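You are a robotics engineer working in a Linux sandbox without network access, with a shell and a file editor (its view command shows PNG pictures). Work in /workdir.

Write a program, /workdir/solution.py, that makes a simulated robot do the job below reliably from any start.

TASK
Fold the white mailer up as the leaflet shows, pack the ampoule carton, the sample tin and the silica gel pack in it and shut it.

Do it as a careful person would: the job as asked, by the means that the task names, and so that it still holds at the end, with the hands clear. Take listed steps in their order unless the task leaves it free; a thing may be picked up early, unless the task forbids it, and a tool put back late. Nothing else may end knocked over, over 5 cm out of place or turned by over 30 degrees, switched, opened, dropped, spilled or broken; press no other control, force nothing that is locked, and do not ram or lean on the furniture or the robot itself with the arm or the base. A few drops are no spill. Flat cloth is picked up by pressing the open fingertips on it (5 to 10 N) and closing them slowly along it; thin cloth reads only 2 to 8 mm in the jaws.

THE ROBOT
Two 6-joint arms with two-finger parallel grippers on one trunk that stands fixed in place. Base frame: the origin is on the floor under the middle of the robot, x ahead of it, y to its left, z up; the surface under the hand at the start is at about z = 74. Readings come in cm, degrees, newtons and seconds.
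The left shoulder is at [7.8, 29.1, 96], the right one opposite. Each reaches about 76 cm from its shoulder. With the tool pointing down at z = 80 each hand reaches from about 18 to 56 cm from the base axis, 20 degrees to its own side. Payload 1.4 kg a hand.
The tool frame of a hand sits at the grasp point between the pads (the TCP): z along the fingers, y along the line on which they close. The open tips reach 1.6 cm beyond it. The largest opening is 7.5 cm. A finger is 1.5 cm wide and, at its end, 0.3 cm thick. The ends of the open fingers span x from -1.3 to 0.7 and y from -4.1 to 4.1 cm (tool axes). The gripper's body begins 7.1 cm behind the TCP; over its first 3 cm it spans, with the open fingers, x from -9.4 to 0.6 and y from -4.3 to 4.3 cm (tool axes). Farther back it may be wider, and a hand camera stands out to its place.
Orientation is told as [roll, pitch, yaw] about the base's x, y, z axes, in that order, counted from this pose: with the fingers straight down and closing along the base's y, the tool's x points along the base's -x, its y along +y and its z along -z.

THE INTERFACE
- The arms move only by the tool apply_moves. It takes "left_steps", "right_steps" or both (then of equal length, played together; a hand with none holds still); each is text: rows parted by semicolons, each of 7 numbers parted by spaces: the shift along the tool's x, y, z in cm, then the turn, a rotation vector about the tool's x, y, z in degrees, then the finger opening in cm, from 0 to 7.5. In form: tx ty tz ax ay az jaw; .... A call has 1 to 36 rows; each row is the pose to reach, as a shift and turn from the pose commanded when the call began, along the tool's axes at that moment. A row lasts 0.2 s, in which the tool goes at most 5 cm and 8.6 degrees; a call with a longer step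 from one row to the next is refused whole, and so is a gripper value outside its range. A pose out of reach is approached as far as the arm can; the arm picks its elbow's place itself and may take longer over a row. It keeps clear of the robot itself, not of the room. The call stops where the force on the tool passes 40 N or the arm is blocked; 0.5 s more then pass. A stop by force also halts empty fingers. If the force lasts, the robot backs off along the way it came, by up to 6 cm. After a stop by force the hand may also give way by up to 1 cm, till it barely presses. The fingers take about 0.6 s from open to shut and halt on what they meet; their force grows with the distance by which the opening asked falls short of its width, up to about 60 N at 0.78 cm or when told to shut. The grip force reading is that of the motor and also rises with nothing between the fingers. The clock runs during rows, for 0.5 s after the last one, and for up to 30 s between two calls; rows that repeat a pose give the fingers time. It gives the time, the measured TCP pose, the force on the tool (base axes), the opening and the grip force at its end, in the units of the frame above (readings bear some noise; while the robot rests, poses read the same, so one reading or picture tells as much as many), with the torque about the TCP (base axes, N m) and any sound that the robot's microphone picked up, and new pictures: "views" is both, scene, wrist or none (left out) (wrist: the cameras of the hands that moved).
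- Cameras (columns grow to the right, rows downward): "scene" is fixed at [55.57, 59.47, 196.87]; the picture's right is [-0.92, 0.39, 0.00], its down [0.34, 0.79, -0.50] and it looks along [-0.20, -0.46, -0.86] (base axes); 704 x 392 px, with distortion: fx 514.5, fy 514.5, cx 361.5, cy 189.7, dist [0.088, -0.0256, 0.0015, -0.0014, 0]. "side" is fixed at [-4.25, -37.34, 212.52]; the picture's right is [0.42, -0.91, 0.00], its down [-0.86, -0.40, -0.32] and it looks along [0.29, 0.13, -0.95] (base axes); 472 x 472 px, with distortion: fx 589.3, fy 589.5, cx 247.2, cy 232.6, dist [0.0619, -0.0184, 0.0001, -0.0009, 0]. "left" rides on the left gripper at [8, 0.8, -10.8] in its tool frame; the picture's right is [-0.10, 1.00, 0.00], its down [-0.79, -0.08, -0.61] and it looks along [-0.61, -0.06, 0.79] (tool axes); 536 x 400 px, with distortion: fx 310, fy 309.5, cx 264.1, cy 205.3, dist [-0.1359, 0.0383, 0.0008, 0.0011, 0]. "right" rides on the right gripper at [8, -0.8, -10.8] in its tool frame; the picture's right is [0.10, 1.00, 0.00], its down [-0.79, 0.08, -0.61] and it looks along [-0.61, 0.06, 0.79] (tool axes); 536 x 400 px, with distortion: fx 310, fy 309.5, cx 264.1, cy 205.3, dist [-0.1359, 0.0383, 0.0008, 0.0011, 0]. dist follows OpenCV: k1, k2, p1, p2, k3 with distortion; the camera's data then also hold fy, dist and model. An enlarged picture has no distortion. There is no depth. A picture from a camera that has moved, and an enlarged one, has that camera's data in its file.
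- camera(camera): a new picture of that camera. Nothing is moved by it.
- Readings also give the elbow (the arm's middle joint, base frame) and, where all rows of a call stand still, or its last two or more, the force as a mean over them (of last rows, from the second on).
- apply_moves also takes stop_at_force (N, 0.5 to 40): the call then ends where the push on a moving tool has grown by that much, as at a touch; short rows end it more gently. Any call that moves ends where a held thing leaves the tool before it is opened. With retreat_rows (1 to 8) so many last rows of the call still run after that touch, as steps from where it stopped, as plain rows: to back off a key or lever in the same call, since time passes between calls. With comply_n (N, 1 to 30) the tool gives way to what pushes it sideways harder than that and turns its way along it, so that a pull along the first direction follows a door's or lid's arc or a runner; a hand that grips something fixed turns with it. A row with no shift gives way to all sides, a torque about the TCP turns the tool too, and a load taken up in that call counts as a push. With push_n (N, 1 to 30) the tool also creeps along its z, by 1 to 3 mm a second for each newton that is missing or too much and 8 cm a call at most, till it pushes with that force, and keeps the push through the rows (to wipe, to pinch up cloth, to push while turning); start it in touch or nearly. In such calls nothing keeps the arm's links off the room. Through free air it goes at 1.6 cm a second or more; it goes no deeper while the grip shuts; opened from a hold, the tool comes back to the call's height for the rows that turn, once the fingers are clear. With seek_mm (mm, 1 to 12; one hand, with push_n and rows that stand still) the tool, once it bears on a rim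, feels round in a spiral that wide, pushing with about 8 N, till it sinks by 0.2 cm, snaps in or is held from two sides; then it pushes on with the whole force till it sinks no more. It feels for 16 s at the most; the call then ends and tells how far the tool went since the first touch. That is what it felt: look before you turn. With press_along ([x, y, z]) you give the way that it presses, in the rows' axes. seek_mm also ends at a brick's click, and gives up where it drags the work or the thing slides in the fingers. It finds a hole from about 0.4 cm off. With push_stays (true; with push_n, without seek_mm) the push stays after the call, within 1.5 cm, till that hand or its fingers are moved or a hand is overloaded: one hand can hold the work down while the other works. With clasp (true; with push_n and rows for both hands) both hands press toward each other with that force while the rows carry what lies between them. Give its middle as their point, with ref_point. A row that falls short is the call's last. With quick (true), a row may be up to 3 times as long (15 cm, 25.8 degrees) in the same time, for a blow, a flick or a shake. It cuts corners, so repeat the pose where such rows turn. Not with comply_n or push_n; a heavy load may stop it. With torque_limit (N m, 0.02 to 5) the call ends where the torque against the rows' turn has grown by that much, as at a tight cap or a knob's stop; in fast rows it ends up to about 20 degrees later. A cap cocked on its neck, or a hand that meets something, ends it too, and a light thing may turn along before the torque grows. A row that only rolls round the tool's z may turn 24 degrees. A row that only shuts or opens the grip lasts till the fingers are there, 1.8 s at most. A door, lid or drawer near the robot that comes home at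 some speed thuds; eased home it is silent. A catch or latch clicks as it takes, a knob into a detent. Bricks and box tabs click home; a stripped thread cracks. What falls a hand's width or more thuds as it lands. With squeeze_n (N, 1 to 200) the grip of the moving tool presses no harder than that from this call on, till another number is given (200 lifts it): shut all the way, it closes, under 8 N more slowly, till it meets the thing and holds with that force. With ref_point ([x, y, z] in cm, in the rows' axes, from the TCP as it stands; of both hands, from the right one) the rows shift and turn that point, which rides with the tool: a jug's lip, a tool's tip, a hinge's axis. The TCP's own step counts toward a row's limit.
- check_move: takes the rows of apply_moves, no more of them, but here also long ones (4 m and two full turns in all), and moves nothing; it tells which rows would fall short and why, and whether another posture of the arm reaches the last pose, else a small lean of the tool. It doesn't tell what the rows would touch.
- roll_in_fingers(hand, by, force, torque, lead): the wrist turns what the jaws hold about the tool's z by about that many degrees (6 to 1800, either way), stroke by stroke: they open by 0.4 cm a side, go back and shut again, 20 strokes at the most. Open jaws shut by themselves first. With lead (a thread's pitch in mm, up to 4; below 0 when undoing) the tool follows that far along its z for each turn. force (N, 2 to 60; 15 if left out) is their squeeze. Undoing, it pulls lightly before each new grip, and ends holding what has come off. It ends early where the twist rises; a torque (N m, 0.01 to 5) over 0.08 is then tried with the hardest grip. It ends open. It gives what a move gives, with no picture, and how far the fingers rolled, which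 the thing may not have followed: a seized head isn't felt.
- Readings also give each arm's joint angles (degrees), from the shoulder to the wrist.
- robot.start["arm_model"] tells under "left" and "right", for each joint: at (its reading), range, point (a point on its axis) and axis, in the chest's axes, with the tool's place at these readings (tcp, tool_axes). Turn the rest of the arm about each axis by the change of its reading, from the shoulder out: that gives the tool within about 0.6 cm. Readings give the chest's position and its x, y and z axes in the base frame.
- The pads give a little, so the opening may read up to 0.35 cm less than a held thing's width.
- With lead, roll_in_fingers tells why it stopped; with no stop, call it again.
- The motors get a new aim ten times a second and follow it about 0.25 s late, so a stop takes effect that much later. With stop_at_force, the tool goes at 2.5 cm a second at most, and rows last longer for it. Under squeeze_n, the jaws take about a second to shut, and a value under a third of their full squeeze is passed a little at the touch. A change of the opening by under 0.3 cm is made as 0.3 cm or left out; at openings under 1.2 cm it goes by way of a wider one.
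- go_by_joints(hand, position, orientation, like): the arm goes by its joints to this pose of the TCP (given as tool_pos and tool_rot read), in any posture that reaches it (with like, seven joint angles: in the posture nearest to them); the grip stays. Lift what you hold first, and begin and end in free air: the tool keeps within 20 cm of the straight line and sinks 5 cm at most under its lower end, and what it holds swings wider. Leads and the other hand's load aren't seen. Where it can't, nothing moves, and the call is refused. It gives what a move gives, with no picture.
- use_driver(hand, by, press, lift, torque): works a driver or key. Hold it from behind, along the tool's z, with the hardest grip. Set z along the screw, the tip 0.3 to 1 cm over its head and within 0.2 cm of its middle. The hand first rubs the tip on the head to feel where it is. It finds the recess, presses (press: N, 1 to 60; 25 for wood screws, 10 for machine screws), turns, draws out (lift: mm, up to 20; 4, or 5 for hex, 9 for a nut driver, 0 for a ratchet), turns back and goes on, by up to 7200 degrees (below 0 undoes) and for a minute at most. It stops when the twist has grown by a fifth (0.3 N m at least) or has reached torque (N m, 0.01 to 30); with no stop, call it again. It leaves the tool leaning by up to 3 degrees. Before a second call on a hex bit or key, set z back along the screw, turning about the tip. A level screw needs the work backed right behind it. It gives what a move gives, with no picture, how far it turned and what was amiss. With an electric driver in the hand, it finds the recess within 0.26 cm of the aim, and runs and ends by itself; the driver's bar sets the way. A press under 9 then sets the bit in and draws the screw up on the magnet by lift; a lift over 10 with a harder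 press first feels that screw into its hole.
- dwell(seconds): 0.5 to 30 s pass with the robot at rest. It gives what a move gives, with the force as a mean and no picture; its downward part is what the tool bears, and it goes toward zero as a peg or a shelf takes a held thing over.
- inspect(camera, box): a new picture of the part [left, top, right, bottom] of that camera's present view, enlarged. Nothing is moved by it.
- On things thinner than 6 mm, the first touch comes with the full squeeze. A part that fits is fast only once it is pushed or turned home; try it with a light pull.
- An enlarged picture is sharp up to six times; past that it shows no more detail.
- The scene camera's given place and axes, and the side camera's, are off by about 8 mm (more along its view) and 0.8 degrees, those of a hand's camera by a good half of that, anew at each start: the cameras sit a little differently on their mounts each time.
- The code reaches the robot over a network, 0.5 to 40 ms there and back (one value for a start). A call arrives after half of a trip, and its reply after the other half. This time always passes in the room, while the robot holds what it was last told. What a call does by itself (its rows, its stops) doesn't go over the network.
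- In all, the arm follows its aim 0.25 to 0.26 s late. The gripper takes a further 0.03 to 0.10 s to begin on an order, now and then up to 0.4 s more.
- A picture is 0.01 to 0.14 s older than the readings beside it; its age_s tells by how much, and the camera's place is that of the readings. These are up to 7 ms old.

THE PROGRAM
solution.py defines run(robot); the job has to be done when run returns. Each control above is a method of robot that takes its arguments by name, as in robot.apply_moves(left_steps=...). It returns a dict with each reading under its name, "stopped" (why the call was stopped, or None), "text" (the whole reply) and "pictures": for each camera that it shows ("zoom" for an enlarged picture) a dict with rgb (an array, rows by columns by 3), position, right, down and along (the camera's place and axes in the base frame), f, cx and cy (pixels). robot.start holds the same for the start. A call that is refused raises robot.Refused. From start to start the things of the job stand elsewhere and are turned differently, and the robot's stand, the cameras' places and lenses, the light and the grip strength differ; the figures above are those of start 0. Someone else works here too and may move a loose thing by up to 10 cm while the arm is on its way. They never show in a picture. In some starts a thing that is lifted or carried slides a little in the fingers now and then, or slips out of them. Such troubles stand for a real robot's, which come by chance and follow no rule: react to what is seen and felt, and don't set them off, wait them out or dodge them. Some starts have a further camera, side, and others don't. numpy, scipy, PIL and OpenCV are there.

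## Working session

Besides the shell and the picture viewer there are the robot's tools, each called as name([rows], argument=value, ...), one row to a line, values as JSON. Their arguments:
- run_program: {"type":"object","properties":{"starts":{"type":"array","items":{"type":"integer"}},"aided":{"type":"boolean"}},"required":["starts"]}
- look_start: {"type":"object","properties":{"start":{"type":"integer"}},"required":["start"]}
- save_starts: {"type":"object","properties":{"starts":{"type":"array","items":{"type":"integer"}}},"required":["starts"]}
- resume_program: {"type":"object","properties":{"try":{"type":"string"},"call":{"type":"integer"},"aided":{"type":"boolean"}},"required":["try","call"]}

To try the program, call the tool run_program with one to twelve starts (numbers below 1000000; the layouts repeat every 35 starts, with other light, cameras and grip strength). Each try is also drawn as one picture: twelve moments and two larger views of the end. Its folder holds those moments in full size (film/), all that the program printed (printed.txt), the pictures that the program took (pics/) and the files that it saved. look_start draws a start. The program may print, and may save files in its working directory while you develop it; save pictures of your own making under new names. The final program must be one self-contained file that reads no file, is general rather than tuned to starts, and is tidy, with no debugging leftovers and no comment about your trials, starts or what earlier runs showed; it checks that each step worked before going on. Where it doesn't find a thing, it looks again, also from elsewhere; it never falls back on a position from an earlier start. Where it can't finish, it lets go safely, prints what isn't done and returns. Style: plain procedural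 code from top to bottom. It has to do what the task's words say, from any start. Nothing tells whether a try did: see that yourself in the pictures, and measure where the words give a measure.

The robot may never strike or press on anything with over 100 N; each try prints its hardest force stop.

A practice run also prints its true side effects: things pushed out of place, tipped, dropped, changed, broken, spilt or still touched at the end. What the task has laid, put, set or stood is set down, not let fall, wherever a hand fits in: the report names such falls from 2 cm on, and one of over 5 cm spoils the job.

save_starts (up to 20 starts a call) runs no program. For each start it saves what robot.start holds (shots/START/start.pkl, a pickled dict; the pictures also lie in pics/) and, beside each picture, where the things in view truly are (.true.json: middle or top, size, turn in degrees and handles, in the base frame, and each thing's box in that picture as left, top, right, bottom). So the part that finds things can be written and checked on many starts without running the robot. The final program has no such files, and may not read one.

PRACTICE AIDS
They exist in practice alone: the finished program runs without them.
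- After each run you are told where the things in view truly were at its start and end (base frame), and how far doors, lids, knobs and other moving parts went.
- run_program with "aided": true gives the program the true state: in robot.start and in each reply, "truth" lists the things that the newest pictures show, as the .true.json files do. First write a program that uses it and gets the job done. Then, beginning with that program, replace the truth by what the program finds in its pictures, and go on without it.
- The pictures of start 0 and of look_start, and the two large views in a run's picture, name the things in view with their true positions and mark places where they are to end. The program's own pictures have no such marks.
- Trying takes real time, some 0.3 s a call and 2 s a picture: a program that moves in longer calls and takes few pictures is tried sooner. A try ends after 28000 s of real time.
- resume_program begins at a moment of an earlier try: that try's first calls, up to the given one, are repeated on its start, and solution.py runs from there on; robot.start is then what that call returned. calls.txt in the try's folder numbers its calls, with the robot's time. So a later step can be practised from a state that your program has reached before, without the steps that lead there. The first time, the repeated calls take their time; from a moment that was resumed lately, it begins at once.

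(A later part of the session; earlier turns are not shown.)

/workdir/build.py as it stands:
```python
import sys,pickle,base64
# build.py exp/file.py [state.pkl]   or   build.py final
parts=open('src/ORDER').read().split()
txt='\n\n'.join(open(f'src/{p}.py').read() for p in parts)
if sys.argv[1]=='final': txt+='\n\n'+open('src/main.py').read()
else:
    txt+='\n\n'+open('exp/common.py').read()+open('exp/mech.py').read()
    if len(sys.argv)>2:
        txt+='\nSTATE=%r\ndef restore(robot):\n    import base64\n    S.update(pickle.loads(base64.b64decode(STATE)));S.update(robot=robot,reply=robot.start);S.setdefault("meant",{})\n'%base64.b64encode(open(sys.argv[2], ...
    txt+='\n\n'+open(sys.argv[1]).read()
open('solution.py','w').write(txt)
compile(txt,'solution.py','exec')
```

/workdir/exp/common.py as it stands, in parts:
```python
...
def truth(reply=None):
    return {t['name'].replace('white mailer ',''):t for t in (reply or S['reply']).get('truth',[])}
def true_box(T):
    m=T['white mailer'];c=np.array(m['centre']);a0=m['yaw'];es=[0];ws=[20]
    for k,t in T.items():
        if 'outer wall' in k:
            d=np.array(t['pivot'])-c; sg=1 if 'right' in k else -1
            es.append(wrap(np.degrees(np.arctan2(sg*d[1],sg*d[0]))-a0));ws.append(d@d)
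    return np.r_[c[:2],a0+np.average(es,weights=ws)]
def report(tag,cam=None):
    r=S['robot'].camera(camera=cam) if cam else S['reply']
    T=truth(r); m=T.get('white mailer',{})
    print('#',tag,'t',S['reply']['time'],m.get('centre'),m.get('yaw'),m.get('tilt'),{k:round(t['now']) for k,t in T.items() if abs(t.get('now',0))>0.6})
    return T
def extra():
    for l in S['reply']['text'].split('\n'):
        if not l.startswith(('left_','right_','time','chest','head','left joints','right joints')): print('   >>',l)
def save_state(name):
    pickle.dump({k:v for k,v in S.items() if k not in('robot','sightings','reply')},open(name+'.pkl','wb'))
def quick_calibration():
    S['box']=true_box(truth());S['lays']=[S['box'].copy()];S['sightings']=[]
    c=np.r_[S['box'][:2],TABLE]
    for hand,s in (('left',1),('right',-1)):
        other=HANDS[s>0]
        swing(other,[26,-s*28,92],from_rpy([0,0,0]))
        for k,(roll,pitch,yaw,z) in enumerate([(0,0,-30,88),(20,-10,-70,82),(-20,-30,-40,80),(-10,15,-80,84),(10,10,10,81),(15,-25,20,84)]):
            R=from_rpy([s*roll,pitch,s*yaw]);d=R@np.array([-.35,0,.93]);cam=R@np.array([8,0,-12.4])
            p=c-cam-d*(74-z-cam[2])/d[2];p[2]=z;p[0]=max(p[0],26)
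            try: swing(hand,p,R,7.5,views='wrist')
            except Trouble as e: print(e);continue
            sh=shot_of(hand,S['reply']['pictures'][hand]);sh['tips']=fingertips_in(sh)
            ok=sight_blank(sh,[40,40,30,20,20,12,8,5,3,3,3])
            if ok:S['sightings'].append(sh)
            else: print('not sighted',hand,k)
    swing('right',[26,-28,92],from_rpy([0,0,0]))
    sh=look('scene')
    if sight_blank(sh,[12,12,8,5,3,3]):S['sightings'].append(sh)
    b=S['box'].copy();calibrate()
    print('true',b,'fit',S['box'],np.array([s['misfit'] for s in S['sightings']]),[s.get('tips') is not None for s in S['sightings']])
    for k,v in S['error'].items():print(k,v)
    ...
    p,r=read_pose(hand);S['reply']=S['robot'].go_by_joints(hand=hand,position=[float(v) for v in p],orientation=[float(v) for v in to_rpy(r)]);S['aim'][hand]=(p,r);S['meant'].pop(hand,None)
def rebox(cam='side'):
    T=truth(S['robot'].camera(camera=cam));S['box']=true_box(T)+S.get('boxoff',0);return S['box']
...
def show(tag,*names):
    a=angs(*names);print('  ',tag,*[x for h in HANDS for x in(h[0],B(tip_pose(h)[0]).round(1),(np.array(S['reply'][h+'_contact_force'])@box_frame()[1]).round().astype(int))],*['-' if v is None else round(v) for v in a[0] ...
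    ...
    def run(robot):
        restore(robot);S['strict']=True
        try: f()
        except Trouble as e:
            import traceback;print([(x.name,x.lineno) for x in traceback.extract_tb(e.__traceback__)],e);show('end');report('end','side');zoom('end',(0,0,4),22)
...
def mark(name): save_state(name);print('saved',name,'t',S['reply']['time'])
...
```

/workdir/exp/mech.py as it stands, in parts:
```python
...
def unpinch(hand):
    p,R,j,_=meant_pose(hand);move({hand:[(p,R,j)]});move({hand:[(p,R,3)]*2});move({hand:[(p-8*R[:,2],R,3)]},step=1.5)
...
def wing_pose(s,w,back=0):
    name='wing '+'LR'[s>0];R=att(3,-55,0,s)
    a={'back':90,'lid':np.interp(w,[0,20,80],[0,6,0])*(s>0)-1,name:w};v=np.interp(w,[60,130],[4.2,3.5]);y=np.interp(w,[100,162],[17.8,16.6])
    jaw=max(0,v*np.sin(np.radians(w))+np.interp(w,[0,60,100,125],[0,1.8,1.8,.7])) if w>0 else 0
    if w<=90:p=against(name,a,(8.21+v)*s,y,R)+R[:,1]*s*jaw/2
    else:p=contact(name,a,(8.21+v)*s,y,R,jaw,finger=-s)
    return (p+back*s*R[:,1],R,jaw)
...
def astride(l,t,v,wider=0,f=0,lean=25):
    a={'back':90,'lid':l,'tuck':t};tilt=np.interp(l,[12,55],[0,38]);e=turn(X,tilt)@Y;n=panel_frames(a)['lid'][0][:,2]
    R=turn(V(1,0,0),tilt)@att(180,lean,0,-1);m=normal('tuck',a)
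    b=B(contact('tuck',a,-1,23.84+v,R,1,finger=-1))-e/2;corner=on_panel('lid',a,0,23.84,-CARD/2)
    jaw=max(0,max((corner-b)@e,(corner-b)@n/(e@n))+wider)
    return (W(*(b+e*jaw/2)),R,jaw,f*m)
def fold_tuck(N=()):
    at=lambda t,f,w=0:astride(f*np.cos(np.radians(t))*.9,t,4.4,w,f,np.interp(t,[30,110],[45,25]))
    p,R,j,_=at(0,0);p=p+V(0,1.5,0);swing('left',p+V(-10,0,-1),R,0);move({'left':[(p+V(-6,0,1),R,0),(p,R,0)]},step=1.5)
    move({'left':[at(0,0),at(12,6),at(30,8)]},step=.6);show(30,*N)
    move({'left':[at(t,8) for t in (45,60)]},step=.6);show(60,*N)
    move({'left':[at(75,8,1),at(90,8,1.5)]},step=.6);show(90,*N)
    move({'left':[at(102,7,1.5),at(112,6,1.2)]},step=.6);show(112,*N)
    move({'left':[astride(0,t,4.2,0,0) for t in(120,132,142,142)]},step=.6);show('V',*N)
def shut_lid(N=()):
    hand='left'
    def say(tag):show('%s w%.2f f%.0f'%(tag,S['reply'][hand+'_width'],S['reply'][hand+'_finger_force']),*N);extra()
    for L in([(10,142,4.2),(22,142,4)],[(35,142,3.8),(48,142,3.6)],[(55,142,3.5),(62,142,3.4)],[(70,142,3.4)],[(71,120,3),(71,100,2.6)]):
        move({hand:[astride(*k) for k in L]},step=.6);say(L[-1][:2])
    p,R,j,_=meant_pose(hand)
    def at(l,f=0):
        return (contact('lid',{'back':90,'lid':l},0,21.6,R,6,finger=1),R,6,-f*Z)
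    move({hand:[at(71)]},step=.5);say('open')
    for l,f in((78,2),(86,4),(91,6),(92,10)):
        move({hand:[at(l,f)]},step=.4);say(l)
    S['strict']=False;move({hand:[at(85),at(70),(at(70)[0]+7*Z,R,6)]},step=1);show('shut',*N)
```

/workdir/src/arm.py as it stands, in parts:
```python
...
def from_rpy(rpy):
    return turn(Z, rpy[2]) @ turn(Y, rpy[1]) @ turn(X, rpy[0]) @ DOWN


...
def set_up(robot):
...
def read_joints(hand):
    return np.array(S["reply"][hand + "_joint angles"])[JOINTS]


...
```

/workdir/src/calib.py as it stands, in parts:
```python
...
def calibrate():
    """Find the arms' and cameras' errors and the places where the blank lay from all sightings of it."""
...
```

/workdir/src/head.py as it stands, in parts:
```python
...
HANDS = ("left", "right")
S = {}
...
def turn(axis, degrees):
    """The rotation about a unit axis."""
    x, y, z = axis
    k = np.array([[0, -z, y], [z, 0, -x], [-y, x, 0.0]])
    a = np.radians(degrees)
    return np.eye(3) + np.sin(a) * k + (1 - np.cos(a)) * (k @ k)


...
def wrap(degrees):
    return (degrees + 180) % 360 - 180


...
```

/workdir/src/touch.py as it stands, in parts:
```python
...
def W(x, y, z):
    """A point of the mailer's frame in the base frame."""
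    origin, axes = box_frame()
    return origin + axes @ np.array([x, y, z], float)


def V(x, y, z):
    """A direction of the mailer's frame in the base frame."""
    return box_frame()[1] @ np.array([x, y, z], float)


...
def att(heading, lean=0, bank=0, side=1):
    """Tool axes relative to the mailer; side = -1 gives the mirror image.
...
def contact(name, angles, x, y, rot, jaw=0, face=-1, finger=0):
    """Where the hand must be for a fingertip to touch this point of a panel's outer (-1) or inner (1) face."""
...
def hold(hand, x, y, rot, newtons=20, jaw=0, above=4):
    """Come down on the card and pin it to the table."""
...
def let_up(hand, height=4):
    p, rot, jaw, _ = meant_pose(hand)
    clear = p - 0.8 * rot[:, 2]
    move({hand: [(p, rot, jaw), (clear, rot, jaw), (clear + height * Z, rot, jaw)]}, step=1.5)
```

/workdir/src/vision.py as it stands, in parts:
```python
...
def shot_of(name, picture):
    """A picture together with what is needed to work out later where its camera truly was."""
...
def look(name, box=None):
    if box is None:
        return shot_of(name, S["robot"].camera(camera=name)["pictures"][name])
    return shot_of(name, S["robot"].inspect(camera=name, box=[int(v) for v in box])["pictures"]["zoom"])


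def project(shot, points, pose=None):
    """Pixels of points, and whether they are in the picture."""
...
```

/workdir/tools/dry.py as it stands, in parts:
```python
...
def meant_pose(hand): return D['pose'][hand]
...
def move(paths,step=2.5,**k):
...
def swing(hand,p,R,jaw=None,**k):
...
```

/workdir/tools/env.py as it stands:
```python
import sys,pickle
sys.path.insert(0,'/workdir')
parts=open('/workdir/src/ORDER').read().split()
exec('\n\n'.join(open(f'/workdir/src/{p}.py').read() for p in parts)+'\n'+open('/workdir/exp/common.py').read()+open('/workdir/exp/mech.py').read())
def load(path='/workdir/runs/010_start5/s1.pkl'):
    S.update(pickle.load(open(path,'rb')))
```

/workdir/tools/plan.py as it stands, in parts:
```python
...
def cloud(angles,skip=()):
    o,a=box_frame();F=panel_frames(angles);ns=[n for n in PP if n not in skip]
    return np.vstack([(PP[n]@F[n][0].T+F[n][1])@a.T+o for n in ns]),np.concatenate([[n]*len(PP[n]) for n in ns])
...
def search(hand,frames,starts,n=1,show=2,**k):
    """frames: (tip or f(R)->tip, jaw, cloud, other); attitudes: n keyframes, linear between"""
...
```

```bash
cd /workdir && grep -n -A8 "def brace" exp/*.py | head -30; grep -l "drag(" exp/*.py; sed -n 1,40p exp/cal.py | cut -c1-220; cat exp/l3.py exp/l4.py | cut -c1-220; cat tools/plan.py
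```

```text
exp/common.py
exp/common_old.py
import numpy as np, json, pickle
def run(robot):
    T={t['name']:t for t in robot.start['truth']}
    c=np.array(T['white mailer']['centre'])
    log=[{k:v for k,v in robot.start.items() if k!='pictures'}]
    rng=np.random.default_rng(1)
    from scipy.spatial.transform import Rotation as Rot
    for hand,s in (('left',1),('right',-1)):
        other='right' if s>0 else 'left'
        robot.go_by_joints(hand=other,position=[24,-s*32,95],orientation=[0,0,0])
        n=0
        while n<16:
            o=[rng.uniform(-25,25),rng.uniform(-35,20),-s*rng.uniform(-40,100)]
            R=Rot.from_euler('xyz',o,degrees=True).as_matrix()@np.diag([-1.,1,-1])
            z=rng.uniform(79,90)
            d=R@np.array([-.35,0,.93]); cam=R@np.array([8,0,-10.8])
            t=(74-z-cam[2])/d[2]; p=c+np.r_[rng.uniform(-5,5,2),0]-cam-t*d; p[2]=z
            if p[0]<25: continue
            try: r=robot.go_by_joints(hand=hand,position=list(p),orientation=o)
            except robot.Refused: continue
            r=robot.apply_moves(**{hand+'_steps':'0 0 0 0 0 0 %g'%(0 if n%2 else 7.5)},views='wrist')
            r['cmd']=(hand,p,o); log.append(r); n+=1
    pickle.dump(log,open('log.pkl','wb'))
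@guarded
def run():
    N=('lid','tuck flap','right lid wing','left lid wing','front wall','back wall')
    stand_lid(N=N);fold_wing(1,N=N)
    unpinch('left');move({'left':[(W(-20,-4,13),*meant_pose('left')[1:3])]});report('R holds','side')
    fold_wing(-1,N=N);leave_wing(-1,N);mark('s16')
    fold_tuck(N);leave_wing(1,N);report('tuck','side');zoom('a',(0,3,8),18);b=S['box'].copy();print(rebox()-b);swing('left',W(-22,0,16),att(90,10,-20),0);mark('s17')
    shut_lid(N=N);report('shut','side');zoom('b',(0,3,8),18);mark('s18')
@guarded
def run():
    N=('lid','tuck flap','right lid wing','left lid wing','front wall','back wall')
    p,R,j,_=meant_pose('right');move({'right':[(p,R,0)]*2});b=S['box'].copy();print(rebox()-b)
    fold_tuck(N);zoom('a',(0,3,8),18);leave_wing(1,N);T=report('tuck','side');mark('s17')
    shut_lid(N=N);report('shut','side');zoom('b',(0,3,8),18);mark('s18')
exec(open('/workdir/tools/env.py').read());exec(open('/workdir/tools/shape.py').read())
from scipy.optimize import minimize
load('/workdir/runs/024_start5/s1.pkl');S['error']={h:ERROR_MEAN.copy() for h in HANDS};S['box']=np.array([38.5,0,-90.])
def _pts(poly,g=.8):
    P=np.array(poly,float);o=[]
    for a,b in zip(P,np.roll(P,-1,0)):
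        n=max(1,int(np.linalg.norm(b-a)/.5));o+=list(a+np.outer(np.arange(n)/n,b-a))
    for x in np.arange(P[:,0].min()+.4,P[:,0].max(),g):
        for y in np.arange(P[:,1].min()+.4,P[:,1].max(),g):
            if cv2.pointPolygonTest(P.astype('f4'),(x,y),False)>0:o.append([x,y])
    return np.c_[np.array(o),np.full(len(o),CARD/2)]
PP={n:_pts(p[3]) for n,p in PANELS.items()}
def cloud(angles,skip=()):
    o,a=box_frame();F=panel_frames(angles);ns=[n for n in PP if n not in skip]
    return np.vstack([(PP[n]@F[n][0].T+F[n][1])@a.T+o for n in ns]),np.concatenate([[n]*len(PP[n]) for n in ns])
_H={}
def hulls(jaw):
    jaw=round(jaw,1)
    if jaw not in _H:
        P=hand_pieces(jaw);P['wrist']=boxpts((-8.4,-.4),(-4,4),(-15,-27))
        _H[jaw]={n:(v-TIP,np.unique(ConvexHull(v-TIP).equations.round(4),axis=0)) for n,v in P.items()}
    return _H[jaw]
def verts(tip,R,jaw): return np.vstack([v for v,_ in hulls(jaw).values()])@R.T+tip
def handcloud(tip,R,jaw):
    o=[]
    for v,_ in hulls(jaw).values():
        i,j=np.triu_indices(len(v),1);k=slice(None,None,1+len(i)//60);o+=[v,(v[i[k]]+v[j[k]])/2]
    return np.vstack(o)@R.T+tip
Q={};STAND=52
def ik(hand,tip,R):
    q,m=solve(hand,tip,R,Q.get(hand,S['arm'][hand]['at']).copy(),25)
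    for r in (90,-90):
        if m>1:
            q2,m2=solve(hand,tip,R,np.r_[S['arm'][hand]['at'][:5],r],25)
            if m2<m:q,m=q2,m2
    if m<.05:Q[hand]=q
    L=S['arm'][hand]['limits'];return q,m,np.minimum(q-L[:,0],L[:,1]-q).min()
def score(hand,tip,R,jaw,cl,other=None,slope=.22,cap=1.5,doik=True):
    """worst slack in cm and what causes it"""
    pts,names=cl;loc=(pts-tip)@R;near=np.abs(loc+[0,0,12]).max(1)<17;loc=loc[near];nm=names[near];out=[(3,'free')]
    d=np.minimum(np.linalg.norm(loc-[0,jaw/2,0],axis=1),np.linalg.norm(loc+[0,jaw/2,0],axis=1))
    keep=d>2;loc,nm,d=loc[keep],nm[keep],d[keep];need=np.minimum(slope*(d-1.5),cap)
    if len(loc):
        for n,(v,E) in hulls(jaw).items():
            s=((loc@E[:,:3].T+E[:,3]).max(1)-.12-need)*cap/np.maximum(need,.5);i=s.argmin();out.append((s[i],n+':'+nm[i]))
    Vv=verts(tip,R,jaw);far=np.linalg.norm(Vv-tip,axis=1)>7
    out.append(((Vv[far,2]-TABLE-1.5).min(),'table'));low=Vv[:,2]<93
    if low.any():out.append((Vv[low,0].min()-17,'shelf'))
    Hc=handcloud(tip,R,jaw);Hc=Hc[(Hc[:,2]<104)];out.append((np.maximum(Hc[:,1]+7,STAND+.25*(Hc[:,2]-74)-Hc[:,0]).min(),'stand'))
    if other is not None:
        lo=(handcloud(*other)-tip)@R
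        out.append((min((lo@E[:,:3].T+E[:,3]).max(1).min() for v,E in hulls(jaw).values())-2,'other'))
        out.append((np.linalg.norm(tip+R@[-4.8,0,-17]-other[0]-other[1]@[-4.8,0,-17])-17.5,'wrists'))
    if doik:
        q,m,mg=ik(hand,tip,R);out.append(((mg-10)/6-3*m,'ik'))
    return min(out)
def search(hand,frames,starts,n=1,show=2,**k):
    """frames: (tip or f(R)->tip, jaw, cloud, other); attitudes: n keyframes, linear between"""
    T=np.linspace(0,n-1,len(frames));res=[]
    def atts(v):
        v=v.reshape(n,3);return [[np.interp(t,range(n),v[:,i]) for i in range(3)] for t in T]
    def ev(v):
        return [score(hand,f[0](att(*a)) if callable(f[0]) else f[0],att(*a),*f[1:],**k) for f,a in zip(frames,atts(v))]
    def cost(v):
        s=np.array([e[0] for e in ev(v)]);return np.log(np.exp(-3*np.minimum(s,1.5)).sum())/3+.002*np.abs(np.diff(v.reshape(n,3),axis=0)).sum()
    for s in starts:
        v=np.array(s,float).ravel();v=np.tile(v,n) if len(v)==3 else v
        r=minimize(cost,v,method='Nelder-Mead',options=dict(initial_simplex=np.vstack([v,v+14*np.eye(len(v))]),maxfev=90*n,xatol=1,fatol=.02));res.append((r.fun,r.x))
    for f,v in sorted(res,key=lambda r:r[0])[:show]:print('%.2f'%f,v.reshape(n,3).round().tolist(),' '.join('%.1f(%s)'%e for e in ev(v)))
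def check(hand,frames,A,**k):
    print(' '.join('%.1f(%s)'%score(hand,f[0],att(*a),*f[1:],**k) for f,a in zip(frames,A)))
def jam(hand,p,R,n):
    q,m,mg=ik(hand,p,R);pts,ax=chain(hand,q)[2:];J=cross(ax,(p-pts)/100).T;C=J@np.diag(1/STIFFNESS)@J.T*100;K=np.linalg.inv(C)
    return 'Kzx/Kxx %.2f  Kxx %.1f  Czx/Cxx %.2f Cxx %.2f ik %.1f %.0f'%(-Z@K@n/(n@K@n),n@K@n,Z@C@n/(n@C@n),n@C@n,m,mg)
def wrist(p,R): return p+R@[-4.8,0,-17]
def wrist_caps(hand,q):
    """capsules (a,b,r) of the wrist motor, wrist link and forearm"""
    tp,tr,pts,ax=true_chain(hand,q);c=tp+tr@[-4.4,0,-16.63];o=unit(pts[4]-c)
    return {'j5':(c+2*o,c+7.3*o,3.3),'j4':(c+5*o,pts[3],3.6),'fore':(pts[3],pts[2],4.2)}
def capdist(P,a,b,r):
    t=np.clip((P-a)@(b-a)/((b-a)@(b-a)),0,1);return np.linalg.norm(P-a-t[:,None]*(b-a),axis=1)-r
_score=score
def score(hand,tip,R,jaw,cl,other=None,**k):
    out=[_score(hand,tip,R,jaw,cl,other,**k)];q=ik(hand,tip,R)[0]
    for n,c in wrist_caps(hand,q).items():
        d=capdist(cl[0],*c);out.append((d.min()-1.5,n+':'+cl[1][d.argmin()]))
    return min(out)
def dists(hand,tip,R,jaw,cl):
    loc=(cl[0]-tip)@R;o={}
    for n,(v,E) in hulls(jaw).items():
        if n!='wrist':o[n]=(loc@E[:,:3].T+E[:,3]).max(1)
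    for n,c in wrist_caps(hand,ik(hand,tip,R)[0]).items():o[n]=capdist(cl[0],*c)
    return o
def cma(cost,x0,sig,n=600,lam=16,seed=0):
    rng=np.random.default_rng(seed);m=np.array(x0,float);d=len(m);C=np.diag(np.array(sig,float)**2);mu=lam//3
    w=np.log(mu+.5)-np.log(np.arange(1,mu+1));w/=w.sum();best=(cost(m),m.copy())
    for g in range(n//lam):
        Xs=rng.multivariate_normal(m,C,lam);f=np.array([cost(x) for x in Xs]);o=f.argsort()
        if f[o[0]]<best[0]:best=(f[o[0]],Xs[o[0]].copy())
        Dv=Xs[o[:mu]]-m;m=m+w@Dv;C=.85*C+.15*(Dv.T*w)@Dv
    f=cost(m);return min(best,(f,m),key=lambda b:b[0])
def softmin(s): return np.log(np.exp(-3*np.minimum(s,1.5)).sum())/3
```

```bash
cd /workdir && cat > tmp/d4.py <<'E'
exec(open('/workdir/tools/dry.py').read())
S['box']=np.array([35,0,-88.])
base={'front':89,'back':89,'wing L':91,'wing R':103,**{k+' '+s:90 for k in('front ear','back ear','wall','top','inner') for s in'LR'}}
for x in (0,2,4):
    fr=[]
    for l,t in((3,126),(25,126),(50,126),(70,126),(71,100)):
        a={**base,'lid':l,'tuck':t}
        fr.append((lambda R,a=a:contact('back',a,x,9.3,R),0,cloud(a,skip=('base',)),astride(l,t,3.6)[:3]))
    print(x);search('right',fr,[(88,-8,52),(30,-40,20),(0,-50,0)],show=3)
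E
python3 tmp/d4.py
```

```text
0
0.88 [[94.0, -5.0, 63.0]] -0.4(g1:lid) -0.3(body:back) -0.4(cam:lid) -0.3(body:back) -0.3(body:back)
1.31 [[13.0, -21.0, -22.0]] -1.2(body:lid) -0.3(g-1:lid) -0.3(g-1:lid) -0.3(g-1:lid) -0.3(g-1:lid)
2.56 [[54.0, -31.0, 17.0]] -2.4(cam:tuck) -2.2(cam:tuck) -0.9(g-1:back) -0.9(g-1:back) -0.9(g-1:back)
2
0.68 [[96.0, -5.0, 54.0]] -0.3(g1:lid) -0.1(stand) -0.1(stand) -0.1(stand) -0.1(stand)
1.68 [[19.0, -49.0, -10.0]] -1.3(body:wing R) -1.1(g-1:wall R) -1.1(g-1:wall R) -1.1(g-1:wall R) -1.1(g-1:wall R)
2.30 [[38.0, -51.0, 31.0]] -2.1(cam:wing R) -1.6(table) -1.6(table) -1.6(table) -1.6(table)
4
0.46 [[92.0, -11.0, 43.0]] 0.0(g1:lid) 0.1(stand) 0.1(stand) 0.1(stand) 0.1(stand)
1.27 [[19.0, -36.0, -13.0]] -1.1(g-1:lid) -0.5(stand) -0.5(stand) -0.5(stand) -0.5(stand)
1.90 [[43.0, -45.0, 29.0]] -1.4(g-1:back) -1.4(g-1:back) -1.4(g-1:back) -1.4(g-1:back) -1.4(g-1:back)
```

```bash
cd /workdir && python3 - <<'E'
s=open('exp/mech.py').read()
s=s.replace("for t in(120,132,142,142)]},step=.6);show('V',*N)","for t in(118,126,126)]},step=.6);show('V',*N)")
s=s.replace("y=np.interp(w,[100,162],[17.8,16.6])","y=np.interp(w,[100,162],[17.8,17.2])")
i=s.index('def shut_lid')
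s=s[:i]+'''def brace():
    R=att(95,-7,50);at=lambda x,o:(contact('back',{'back':90},x,9.3,R)+V(0,o,0),R,0)
    swing('right',W(20,6,12),att(50,-20,25),0);swing('right',at(13,2)[0]+2*Z,R,0)
    move({'right':[at(8,1.5),at(3,1.2)]},step=1.5);move({'right':[at(3,-.2)]},step=.4)
def shut_lid(N=()):
    hand='left';S['strict']=False
    def say(tag):show('%s w%.2f f%.0f'%(tag,S['reply'][hand+'_width'],S['reply'][hand+'_finger_force']),*N);extra()
    for L in([(10,126,4.2),(22,126,4)],[(35,126,3.8),(48,126,3.6)],[(55,126,3.5),(62,126,3.4)],[(69,126,3.2)],[(71,110,2.8),(71,100,2.6)]):
        move({hand:[astride(*k) for k in L]},step=.6);say(L[-1][:2])
    R=turn(V(1,0,0),25)@att(180,25,0,-1)
    def at(l,f=0):
        return (contact('lid',{'back':90,'lid':l},0,21.6,R,6,finger=1),R,6,-f*Z)
    move({hand:[at(71)]},step=.5);say('open')
    for l,f in((78,2),(86,4),(91,6),(92,10)):
        move({hand:[at(l,f)]},step=.4)
    say(l)
    move({hand:[at(85),at(70),(at(70)[0]+7*Z,R,6)]},step=1);show('shut',*N)
    p,R,j,_=meant_pose('right');move({'right':[(p+V(0,1.5,0),R,0),(p+V(10,2,3),R,0)]})
def quiet(f,*a,**k):
    import io,contextlib
    b=io.StringIO()
    try:
        with contextlib.redirect_stdout(b): f(*a,**k)
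    finally:
        open('detail.txt','a').write('== %s %s\\n'%(f.__name__,[x for x in a if not isinstance(x,(tuple,dict))])+b.getvalue())
        for l in b.getvalue().split('\\n'):
            if l.startswith('!!'):print(f.__name__,l[:150])
SHORT={'front wall':'F','back wall':'B','lid':'l','tuck flap':'t'}
def brief(tag):
    T={}
    for cam in ('scene','side'):
        try:T.update(truth(S['robot'].camera(camera=cam)))
        except S['robot'].Refused:pass
    m=T['white mailer'];sh=lambda k:SHORT.get(k,k[0].upper()+''.join(w[0] for w in k.split()[1:]))
    print(tag,'t%.0f'%S['reply']['time'],*m['centre'][:2],m['yaw'],m.get('tilt',''),' '.join('%s%d'%(sh(k),round(t['now'])) for k,t in sorted(T.items()) if abs(t.get('now',0))>1.5))
    return {k:t.get('now',0) for k,t in T.items()}
def true_angles():
    T={}
    for cam in ('scene','side'):
        try:T.update(truth(S['robot'].camera(camera=cam)))
        except S['robot'].Refused:pass
    n={'front wall':'front','back wall':'back','lid':'lid','tuck flap':'tuck'}
    for w,c in(('left','L'),('right','R')):n.update({w+' outer wall':'wall '+c,w+' wall top':'top '+c,w+' inner wall':'inner '+c,w+' front ear':'front ear '+c,w+' back ear':'back ear '+c,w+' lid wing':'wing '+c})
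    return {n[k]:t['now'] for k,t in T.items() if k in n}
def st_place():
    for h,s in(('left',1),('right',-1)):swing(h,[32,14*s,88],from_rpy([0,-12,-20*s]),0)
    goal=np.array([38.5,0,-86.5])
    for k in range(8):
        d=goal-S['box'];d[2]=wrap(d[2])
        if np.abs(d/[.5,.7,2]).max()<1:break
        d=d*1.35;d=d/max(1,np.abs(d/[7,7,30]).max());quiet(drag,S['box']+d,4)
    brief('placed %d'%k)
def st_walls():
    for f in(lift_wing,crease_front,back_over,front_over):quiet(f);brief(f.__name__)
def st_ears():
    N=('front wall','back wall')
    ang=true_angles();swing('left',W(-20,-5,10),att(90,10,-30))
    quiet(fold_ear,-1,'back',ang,N=N);quiet(fold_ear,-1,'front',true_angles(),N=N);brief('L ears')
    let_up('right',9);swing('right',W(20,0,10),att(60,0,20));hold('left',-4.5,-.5,att(0,25,0),16,above=9);rebox()
    quiet(fold_ear,1,'back',true_angles(),N=N);quiet(fold_ear,1,'front',true_angles(),N=N);brief('R ears')
    quiet(nudge,1);brief('nudged')
def st_sides():
    N=('front wall','back wall','right outer wall','right wall top','right inner wall')
    swing('right',W(24,0,10),att(80,10,25));let_up('left',9);a=true_angles();quiet(pinch_front,-1,a['front']);rebox()
    quiet(raise_side,1,N);brief('raised R');quiet(roll_side,1,N,True);brief('rolled R');mark('r1')
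    N=('front wall','back wall','left outer wall','left wall top','left inner wall')
    swing('left',W(-22,0,12),att(90,10,-30));p,R,j,_=meant_pose('right');move({'right':[(p+6*Z,R,j)]});rebox()
    quiet(pinch_front,1,true_angles()['front']);rebox()
    quiet(raise_side,-1,N,0);brief('raised L');quiet(roll_side,-1,N,False);brief('rolled L')
def st_lid():
    N=('lid','tuck flap','right lid wing','left lid wing','front wall','back wall')
    swing('right',W(20,2,14),att(40,-10,10),0);rebox();quiet(hold_tray,-1,(35,0,-88))
    quiet(stand_lid,true_angles()['lid'],N);quiet(fold_wing,1,N);brief('R wing')
    p,R,j,_=meant_pose('right');move({'right':[(p,R,0)]*2})
    unpinch('left');move({'left':[(W(-20,-4,13),*meant_pose('left')[1:3])]});rebox()
    quiet(fold_wing,-1,N);quiet(leave_wing,-1,N);rebox();quiet(fold_tuck,N);brief('tuck');S['strict']=False
    quiet(leave_wing,1,N);quiet(brace);brief('braced');quiet(shut_lid,N);brief('shut')
def staged(robot,stages):
    S['strict']=True
    try:
        for f in stages:f();mark(f.__name__)
    except Trouble as e:
        import traceback;print([(x.name,x.lineno) for x in traceback.extract_tb(e.__traceback__)][1:],e);brief('end')
'''
open('exp/mech.py','w').write(s)
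s=open('exp/common.py').read()
s=s.replace("def rebox(cam='side'):","def rebox(cam='scene'):").replace("r=S['robot'].camera(camera=cam) if cam else S['reply']","r=S['robot'].camera(camera='scene') if cam else S['reply']")
s=s.replace("b=S['box'].copy();calibrate()","b=S['box'].copy();calibrate();S['boxoff']=S['box']-b")
open('exp/common.py','w').write(s)
open('exp/full.py','w').write('''def run(robot):
    set_up(robot);quiet(quick_calibration);print('boxoff',S['boxoff'])
    staged(robot,[st_place,st_walls,st_ears,st_sides,st_lid])
''')
E
python3 build.py exp/full.py
```

```text
(no output)
```

run_program(starts=[40], aided=true)

```text
start 40: the program crashed; ended at 409 s after 269 calls; force stops 0; side effects: sp box front is still touched; picture: runs/087_start40/film.png
truly, at the start (base frame, cm): white mailer middle [35.9, -1.3, 74.1], turned -77.0 degrees; ampoule carton middle [27.2, 26.9, 74.8], turned 8.0 degrees; white mailer inside top [36.3, -1.3, 74.3], turned -77.0 degrees; sample tin middle [35.2, 38.1, 74.8], turned -43.0 degrees; silica gel pack middle [27.6, -31.3, 74.8], turned 17.0 degrees; white mailer left inner wall middle [31.5, 17.9, 74.1], turned to 0.0 degrees (shut 90.0, open 0.0); white mailer front wall middle [27.0, -3.4, 74.1], turned to 0.0 degrees (shut 90.0, open 0.0); white mailer right front ear middle [29.7, -14.7, 74.1], turned to -0.0 degrees (shut 90.0, open 0.0); white mailer left wall top middle [32.3, 14.4, 74.1], turned to 0.0 degrees (shut 90.0, open 0.0); white mailer right outer wall middle [38.7, -13.6, 74.1], turned to -0.0 degrees (shut 90.0, open 0.0); white mailer left outer wall middle [33.1, 10.9, 74.1], turned to -0.0 degrees (shut 90.0, open 0.0); white mailer right wall top middle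 [39.5, -17.1, 74.1], turned to 0.0 degrees (shut 90.0, open 0.0); white mailer left back ear middle [42.1, 12.0, 74.1], turned to 0.0 degrees (shut 90.0, open 0.0); white mailer right inner wall middle [40.3, -20.6, 74.1], turned to 0.0 degrees (shut 90.0, open 0.0); white mailer back wall middle [44.8, 0.7, 74.1], turned to -0.0 degrees (shut 90.0, open 0.0); white mailer right back ear middle [47.3, -10.7, 74.1], turned to 0.0 degrees (shut 90.0, open 0.0)
truly, at the end (base frame, cm): white mailer middle [34.5, 0.7, 74.3], turned -88.0 degrees; ampoule carton middle [27.2, 26.9, 74.8], turned 8.0 degrees; white mailer inside top [34.9, 0.7, 74.4], turned -88.0 degrees; sample tin middle [35.2, 38.1, 74.8], turned -43.0 degrees; silica gel pack middle [27.6, -31.3, 74.8], turned 17.0 degrees; white mailer front wall middle [28.6, 0.5, 77.4], turned to 89.9 degrees (shut 90.0, open 0.0); white mailer left front ear middle [28.3, 12.2, 77.3], turned to 1.6 degrees (shut 90.0, open 0.0); white mailer left outer wall middle [34.1, 13.3, 74.2], turned to 0.5 degrees (shut 90.0, open 0.0); white mailer left wall top middle [34.0, 16.7, 74.6], turned to 68.3 degrees (shut 90.0, open 0.0); white mailer left inner wall middle [33.9, 17.9, 77.9], turned to 0.7 degrees (shut 90.0, open 0.0); white mailer back wall middle [41.0, 1.0, 77.5], turned to 78.4 degrees (shut 90.0, open 0.0); white mailer right lid wing middle [46.3, -9.5, 84.7], turned to 0.1 degrees (shut 90.0, open 0.0); white mailer right front ear middle [31.5, -8.4, 77.4], turned to 89.5 degrees (shut 90.0, open 0.0); white mailer right inner wall middle [34.8, -7.9, 77.7], turned to 97.8 degrees (shut 90.0, open 0.0); white mailer left back ear middle [42.0, 12.2, 77.1], turned to -31.2 degrees (shut 90.0,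 open 0.0); white mailer right wall top middle [34.7, -8.3, 80.8], turned to 81.5 degrees (shut 90.0, open 0.0)
truly, parts that move: white mailer left inner wall turns from 90 (shut) to 0 (open) degrees: 0 at the start, 0 to 12.4 on the way, 0.7 at the end; white mailer front wall turns from 90 (shut) to 0 (open) degrees: 0 at the start, 0 to 147.2 on the way, 89.9 at the end; white mailer right front ear turns from 90 (shut) to 0 (open) degrees: -0 at the start, -27.9 to 150.6 on the way, 89.5 at the end; white mailer left wall top turns from 90 (shut) to 0 (open) degrees: 0 at the start, 0 to 126.4 on the way, 68.3 at the end; white mailer right outer wall turns from 90 (shut) to 0 (open) degrees: -0 at the start, -0 to 90.4 on the way, 89.6 at the end; white mailer left outer wall turns from 90 (shut) to 0 (open) degrees: -0 at the start, -0 to 2.5 on the way, 0.5 at the end; white mailer right wall top turns from 90 (shut) to 0 (open) degrees: 0 at the start, 0 to 100.4 on the way, 81.5 at the end; white mailer left back ear turns from 90 (shut) to 0 (open) degrees: 0 at the start, -78.8 to 0.1 on the way, -31.2 at the end
boxoff [ 0.61 -0.63 -0.17]
placed 1 t44 37.8 0.3 -85.0 0 
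saved st_place t 44.4
lift_wing t74 37.9 0.3 -85.0 0 Llw29
crease_front t98 38.1 -0.2 -88.0 0 F16 Llw29
back_over t131 38.7 -0.9 -93.0 0 B88 F16 l-31 Rbe-42
front_over t162 39.8 -0.7 -99.0 0 B85 F79 Lbe-28 Lfe-10 l-33 Rbe-42 Rfe-10
saved st_walls t 162.0
L ears t198 39.9 -0.6 -100.0 0 B82 F79 Lfe2 l-33 Rbe-42 Rfe-10
R ears t246 39.9 -0.7 -100.0 0 B82 F70 Lbe-38 Lfe2 Rfe78
nudged t268 40.7 -0.3 -94.0 0 B82 F80 Lbe-37 Lfe2 Rbe-43
saved st_ears t 268.2
raised R t296 40.0 -0.1 -98.0 1 B79 F79 Lfe2 Rbe-43 Rfe89 Row87 Rwt5
roll_side !! stopped in row 2 (right hand): the held thing left the tool; the commanded pose is now the measured one []
rolled R t333 40.1 -0.1 -100.0 1 B78 F88 Lfe2 Llw29 Rbe-48 Rfe90 Riw98 Row90 Rwt81
saved r1 t 332.9
raised L t358 40.3 -0.4 -102.0 1 B78 F90 Lbe-34 Lfe2 Lwt69 Rfe90 Riw98 Row90 Rwt81
rolled L t394 39.9 -0.8 -101.0 1 F89 Lbe-31 Lfe2 Llw29 Lwt68 Rfe90 Riw98 Row90 Rwt82
saved st_sides t 394.5
Traceback (most recent call last):
  File "solution.py", line 985, in run
    staged(robot,[st_place,st_walls,st_ears,st_sides,st_lid])
    ~~~~~~^^^^^^^^^^^^^^^^^^^^^^^^^^^^^^^^^^^^^^^^^^^^^^^^^^^
  File "solution.py", line 978, in staged
    for f in stages:f();mark(f.__name__)
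                    ~^^
  File "solution.py", line 970, in st_lid
    quiet(stand_lid,true_angles()['lid'],N);quiet(fold_wing,1,N);brief('R wing')
                    ~~~~~~~~~~~~~^^^^^^^
KeyError: 'lid'
```

```bash
cd /workdir && python3 - <<'E'
s=open('exp/mech.py').read()
i=s.index("SHORT=");j=s.index('def st_place')
s=s[:i]+'''NAMES={'front wall':'front','back wall':'back','lid':'lid','tuck flap':'tuck'}
for w,c in(('left','L'),('right','R')):NAMES.update({w+' outer wall':'wall '+c,w+' wall top':'top '+c,w+' inner wall':'inner '+c,w+' front ear':'front ear '+c,w+' back ear':'back ear '+c,w+' lid wing':'wing '+c})
def abbr(k): return {'wall':'O','wing':'W','top':'T','inner':'I'}.get(k[:-2],''.join(w[0] for w in k[:-2].split()))+k[-1] if k[-1] in 'LR' else k[0].upper() if k in('front','back') else k[0]
def brief(tag):
    T={};shots=[]
    for cam in ('left','right','side','scene'):
        try:r=S['robot'].camera(camera=cam)
        except S['robot'].Refused:continue
        T.update(truth(r));sh=shot_of(cam,r['pictures'][cam])
        if cam in HANDS:shots.append(sh)
    P=W(0,4,3);u=project(sh,P)[0];k=28*sh['f'][0]/np.linalg.norm(P-sh['pose'][0]);h,w=sh['rgb'].shape[:2]
    shots.append(look('scene',[max(0,u[0]-k),max(0,u[1]-k),min(w,u[0]+k),min(h,u[1]+k)]))
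    A=S.setdefault('ang',{});seen={NAMES[k]:t['now'] for k,t in T.items() if k in NAMES};A.update(seen);old=S['box'].copy()
    m=T['white mailer'];S['box']=true_box(T)+S['boxoff'];S['nsnap']=S.get('nsnap',0)+1
    pickle.dump(dict(tag=tag,shots=shots,box=S['box'],old=old,ang=dict(A),seen=list(seen),tilt=m.get('tilt',0),error=S['error'],arm=S['arm'],q={h:read_joints(h) for h in HANDS},jaw={h:S['reply'][h+'_width'] for h in HANDS}),open('snap%02d.pkl'%S['nsnap'],'wb'))
    last=S.get('printed',{});new={k:v for k,v in A.items() if abs(v-last.get(k,0))>2};S['printed']={**last,**new}
    print(tag,'t%.0f'%S['reply']['time'],*m['centre'][:2],m['yaw'],m.get('tilt','') or '',' '.join('%s%d'%(abbr(k),round(v)) for k,v in sorted(new.items())),'?'+','.join(abbr(k) for k in NAMES.values() if k not in seen))
def true_angles(): return S['ang']
'''+s[j:]
s=s.replace("quiet(fold_ear,-1,'back',ang,N=N);quiet","quiet(fold_ear,-1,'back',ang,N=N);brief('L back ear');quiet")
s=s.replace("quiet(fold_ear,1,'back',true_angles(),N=N);quiet","quiet(fold_ear,1,'back',true_angles(),N=N);brief('R back ear');quiet")
s=s.replace("for f in stages:f();mark(f.__name__)","for f in stages:f();save_state(f.__name__)").replace(";mark('r1')",";save_state('r1')")
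s=s.replace("ang=true_angles();swing('left'","ang={'lid':-33,'back ear L':-32,'back ear R':-43,**true_angles()};S['ang']=ang;swing('left'")
s=s.replace("true_angles()['lid']","true_angles().get('lid',-33)")
open('exp/mech.py','w').write(s)
E
python3 build.py exp/full.py
```

```text
(no output)
```

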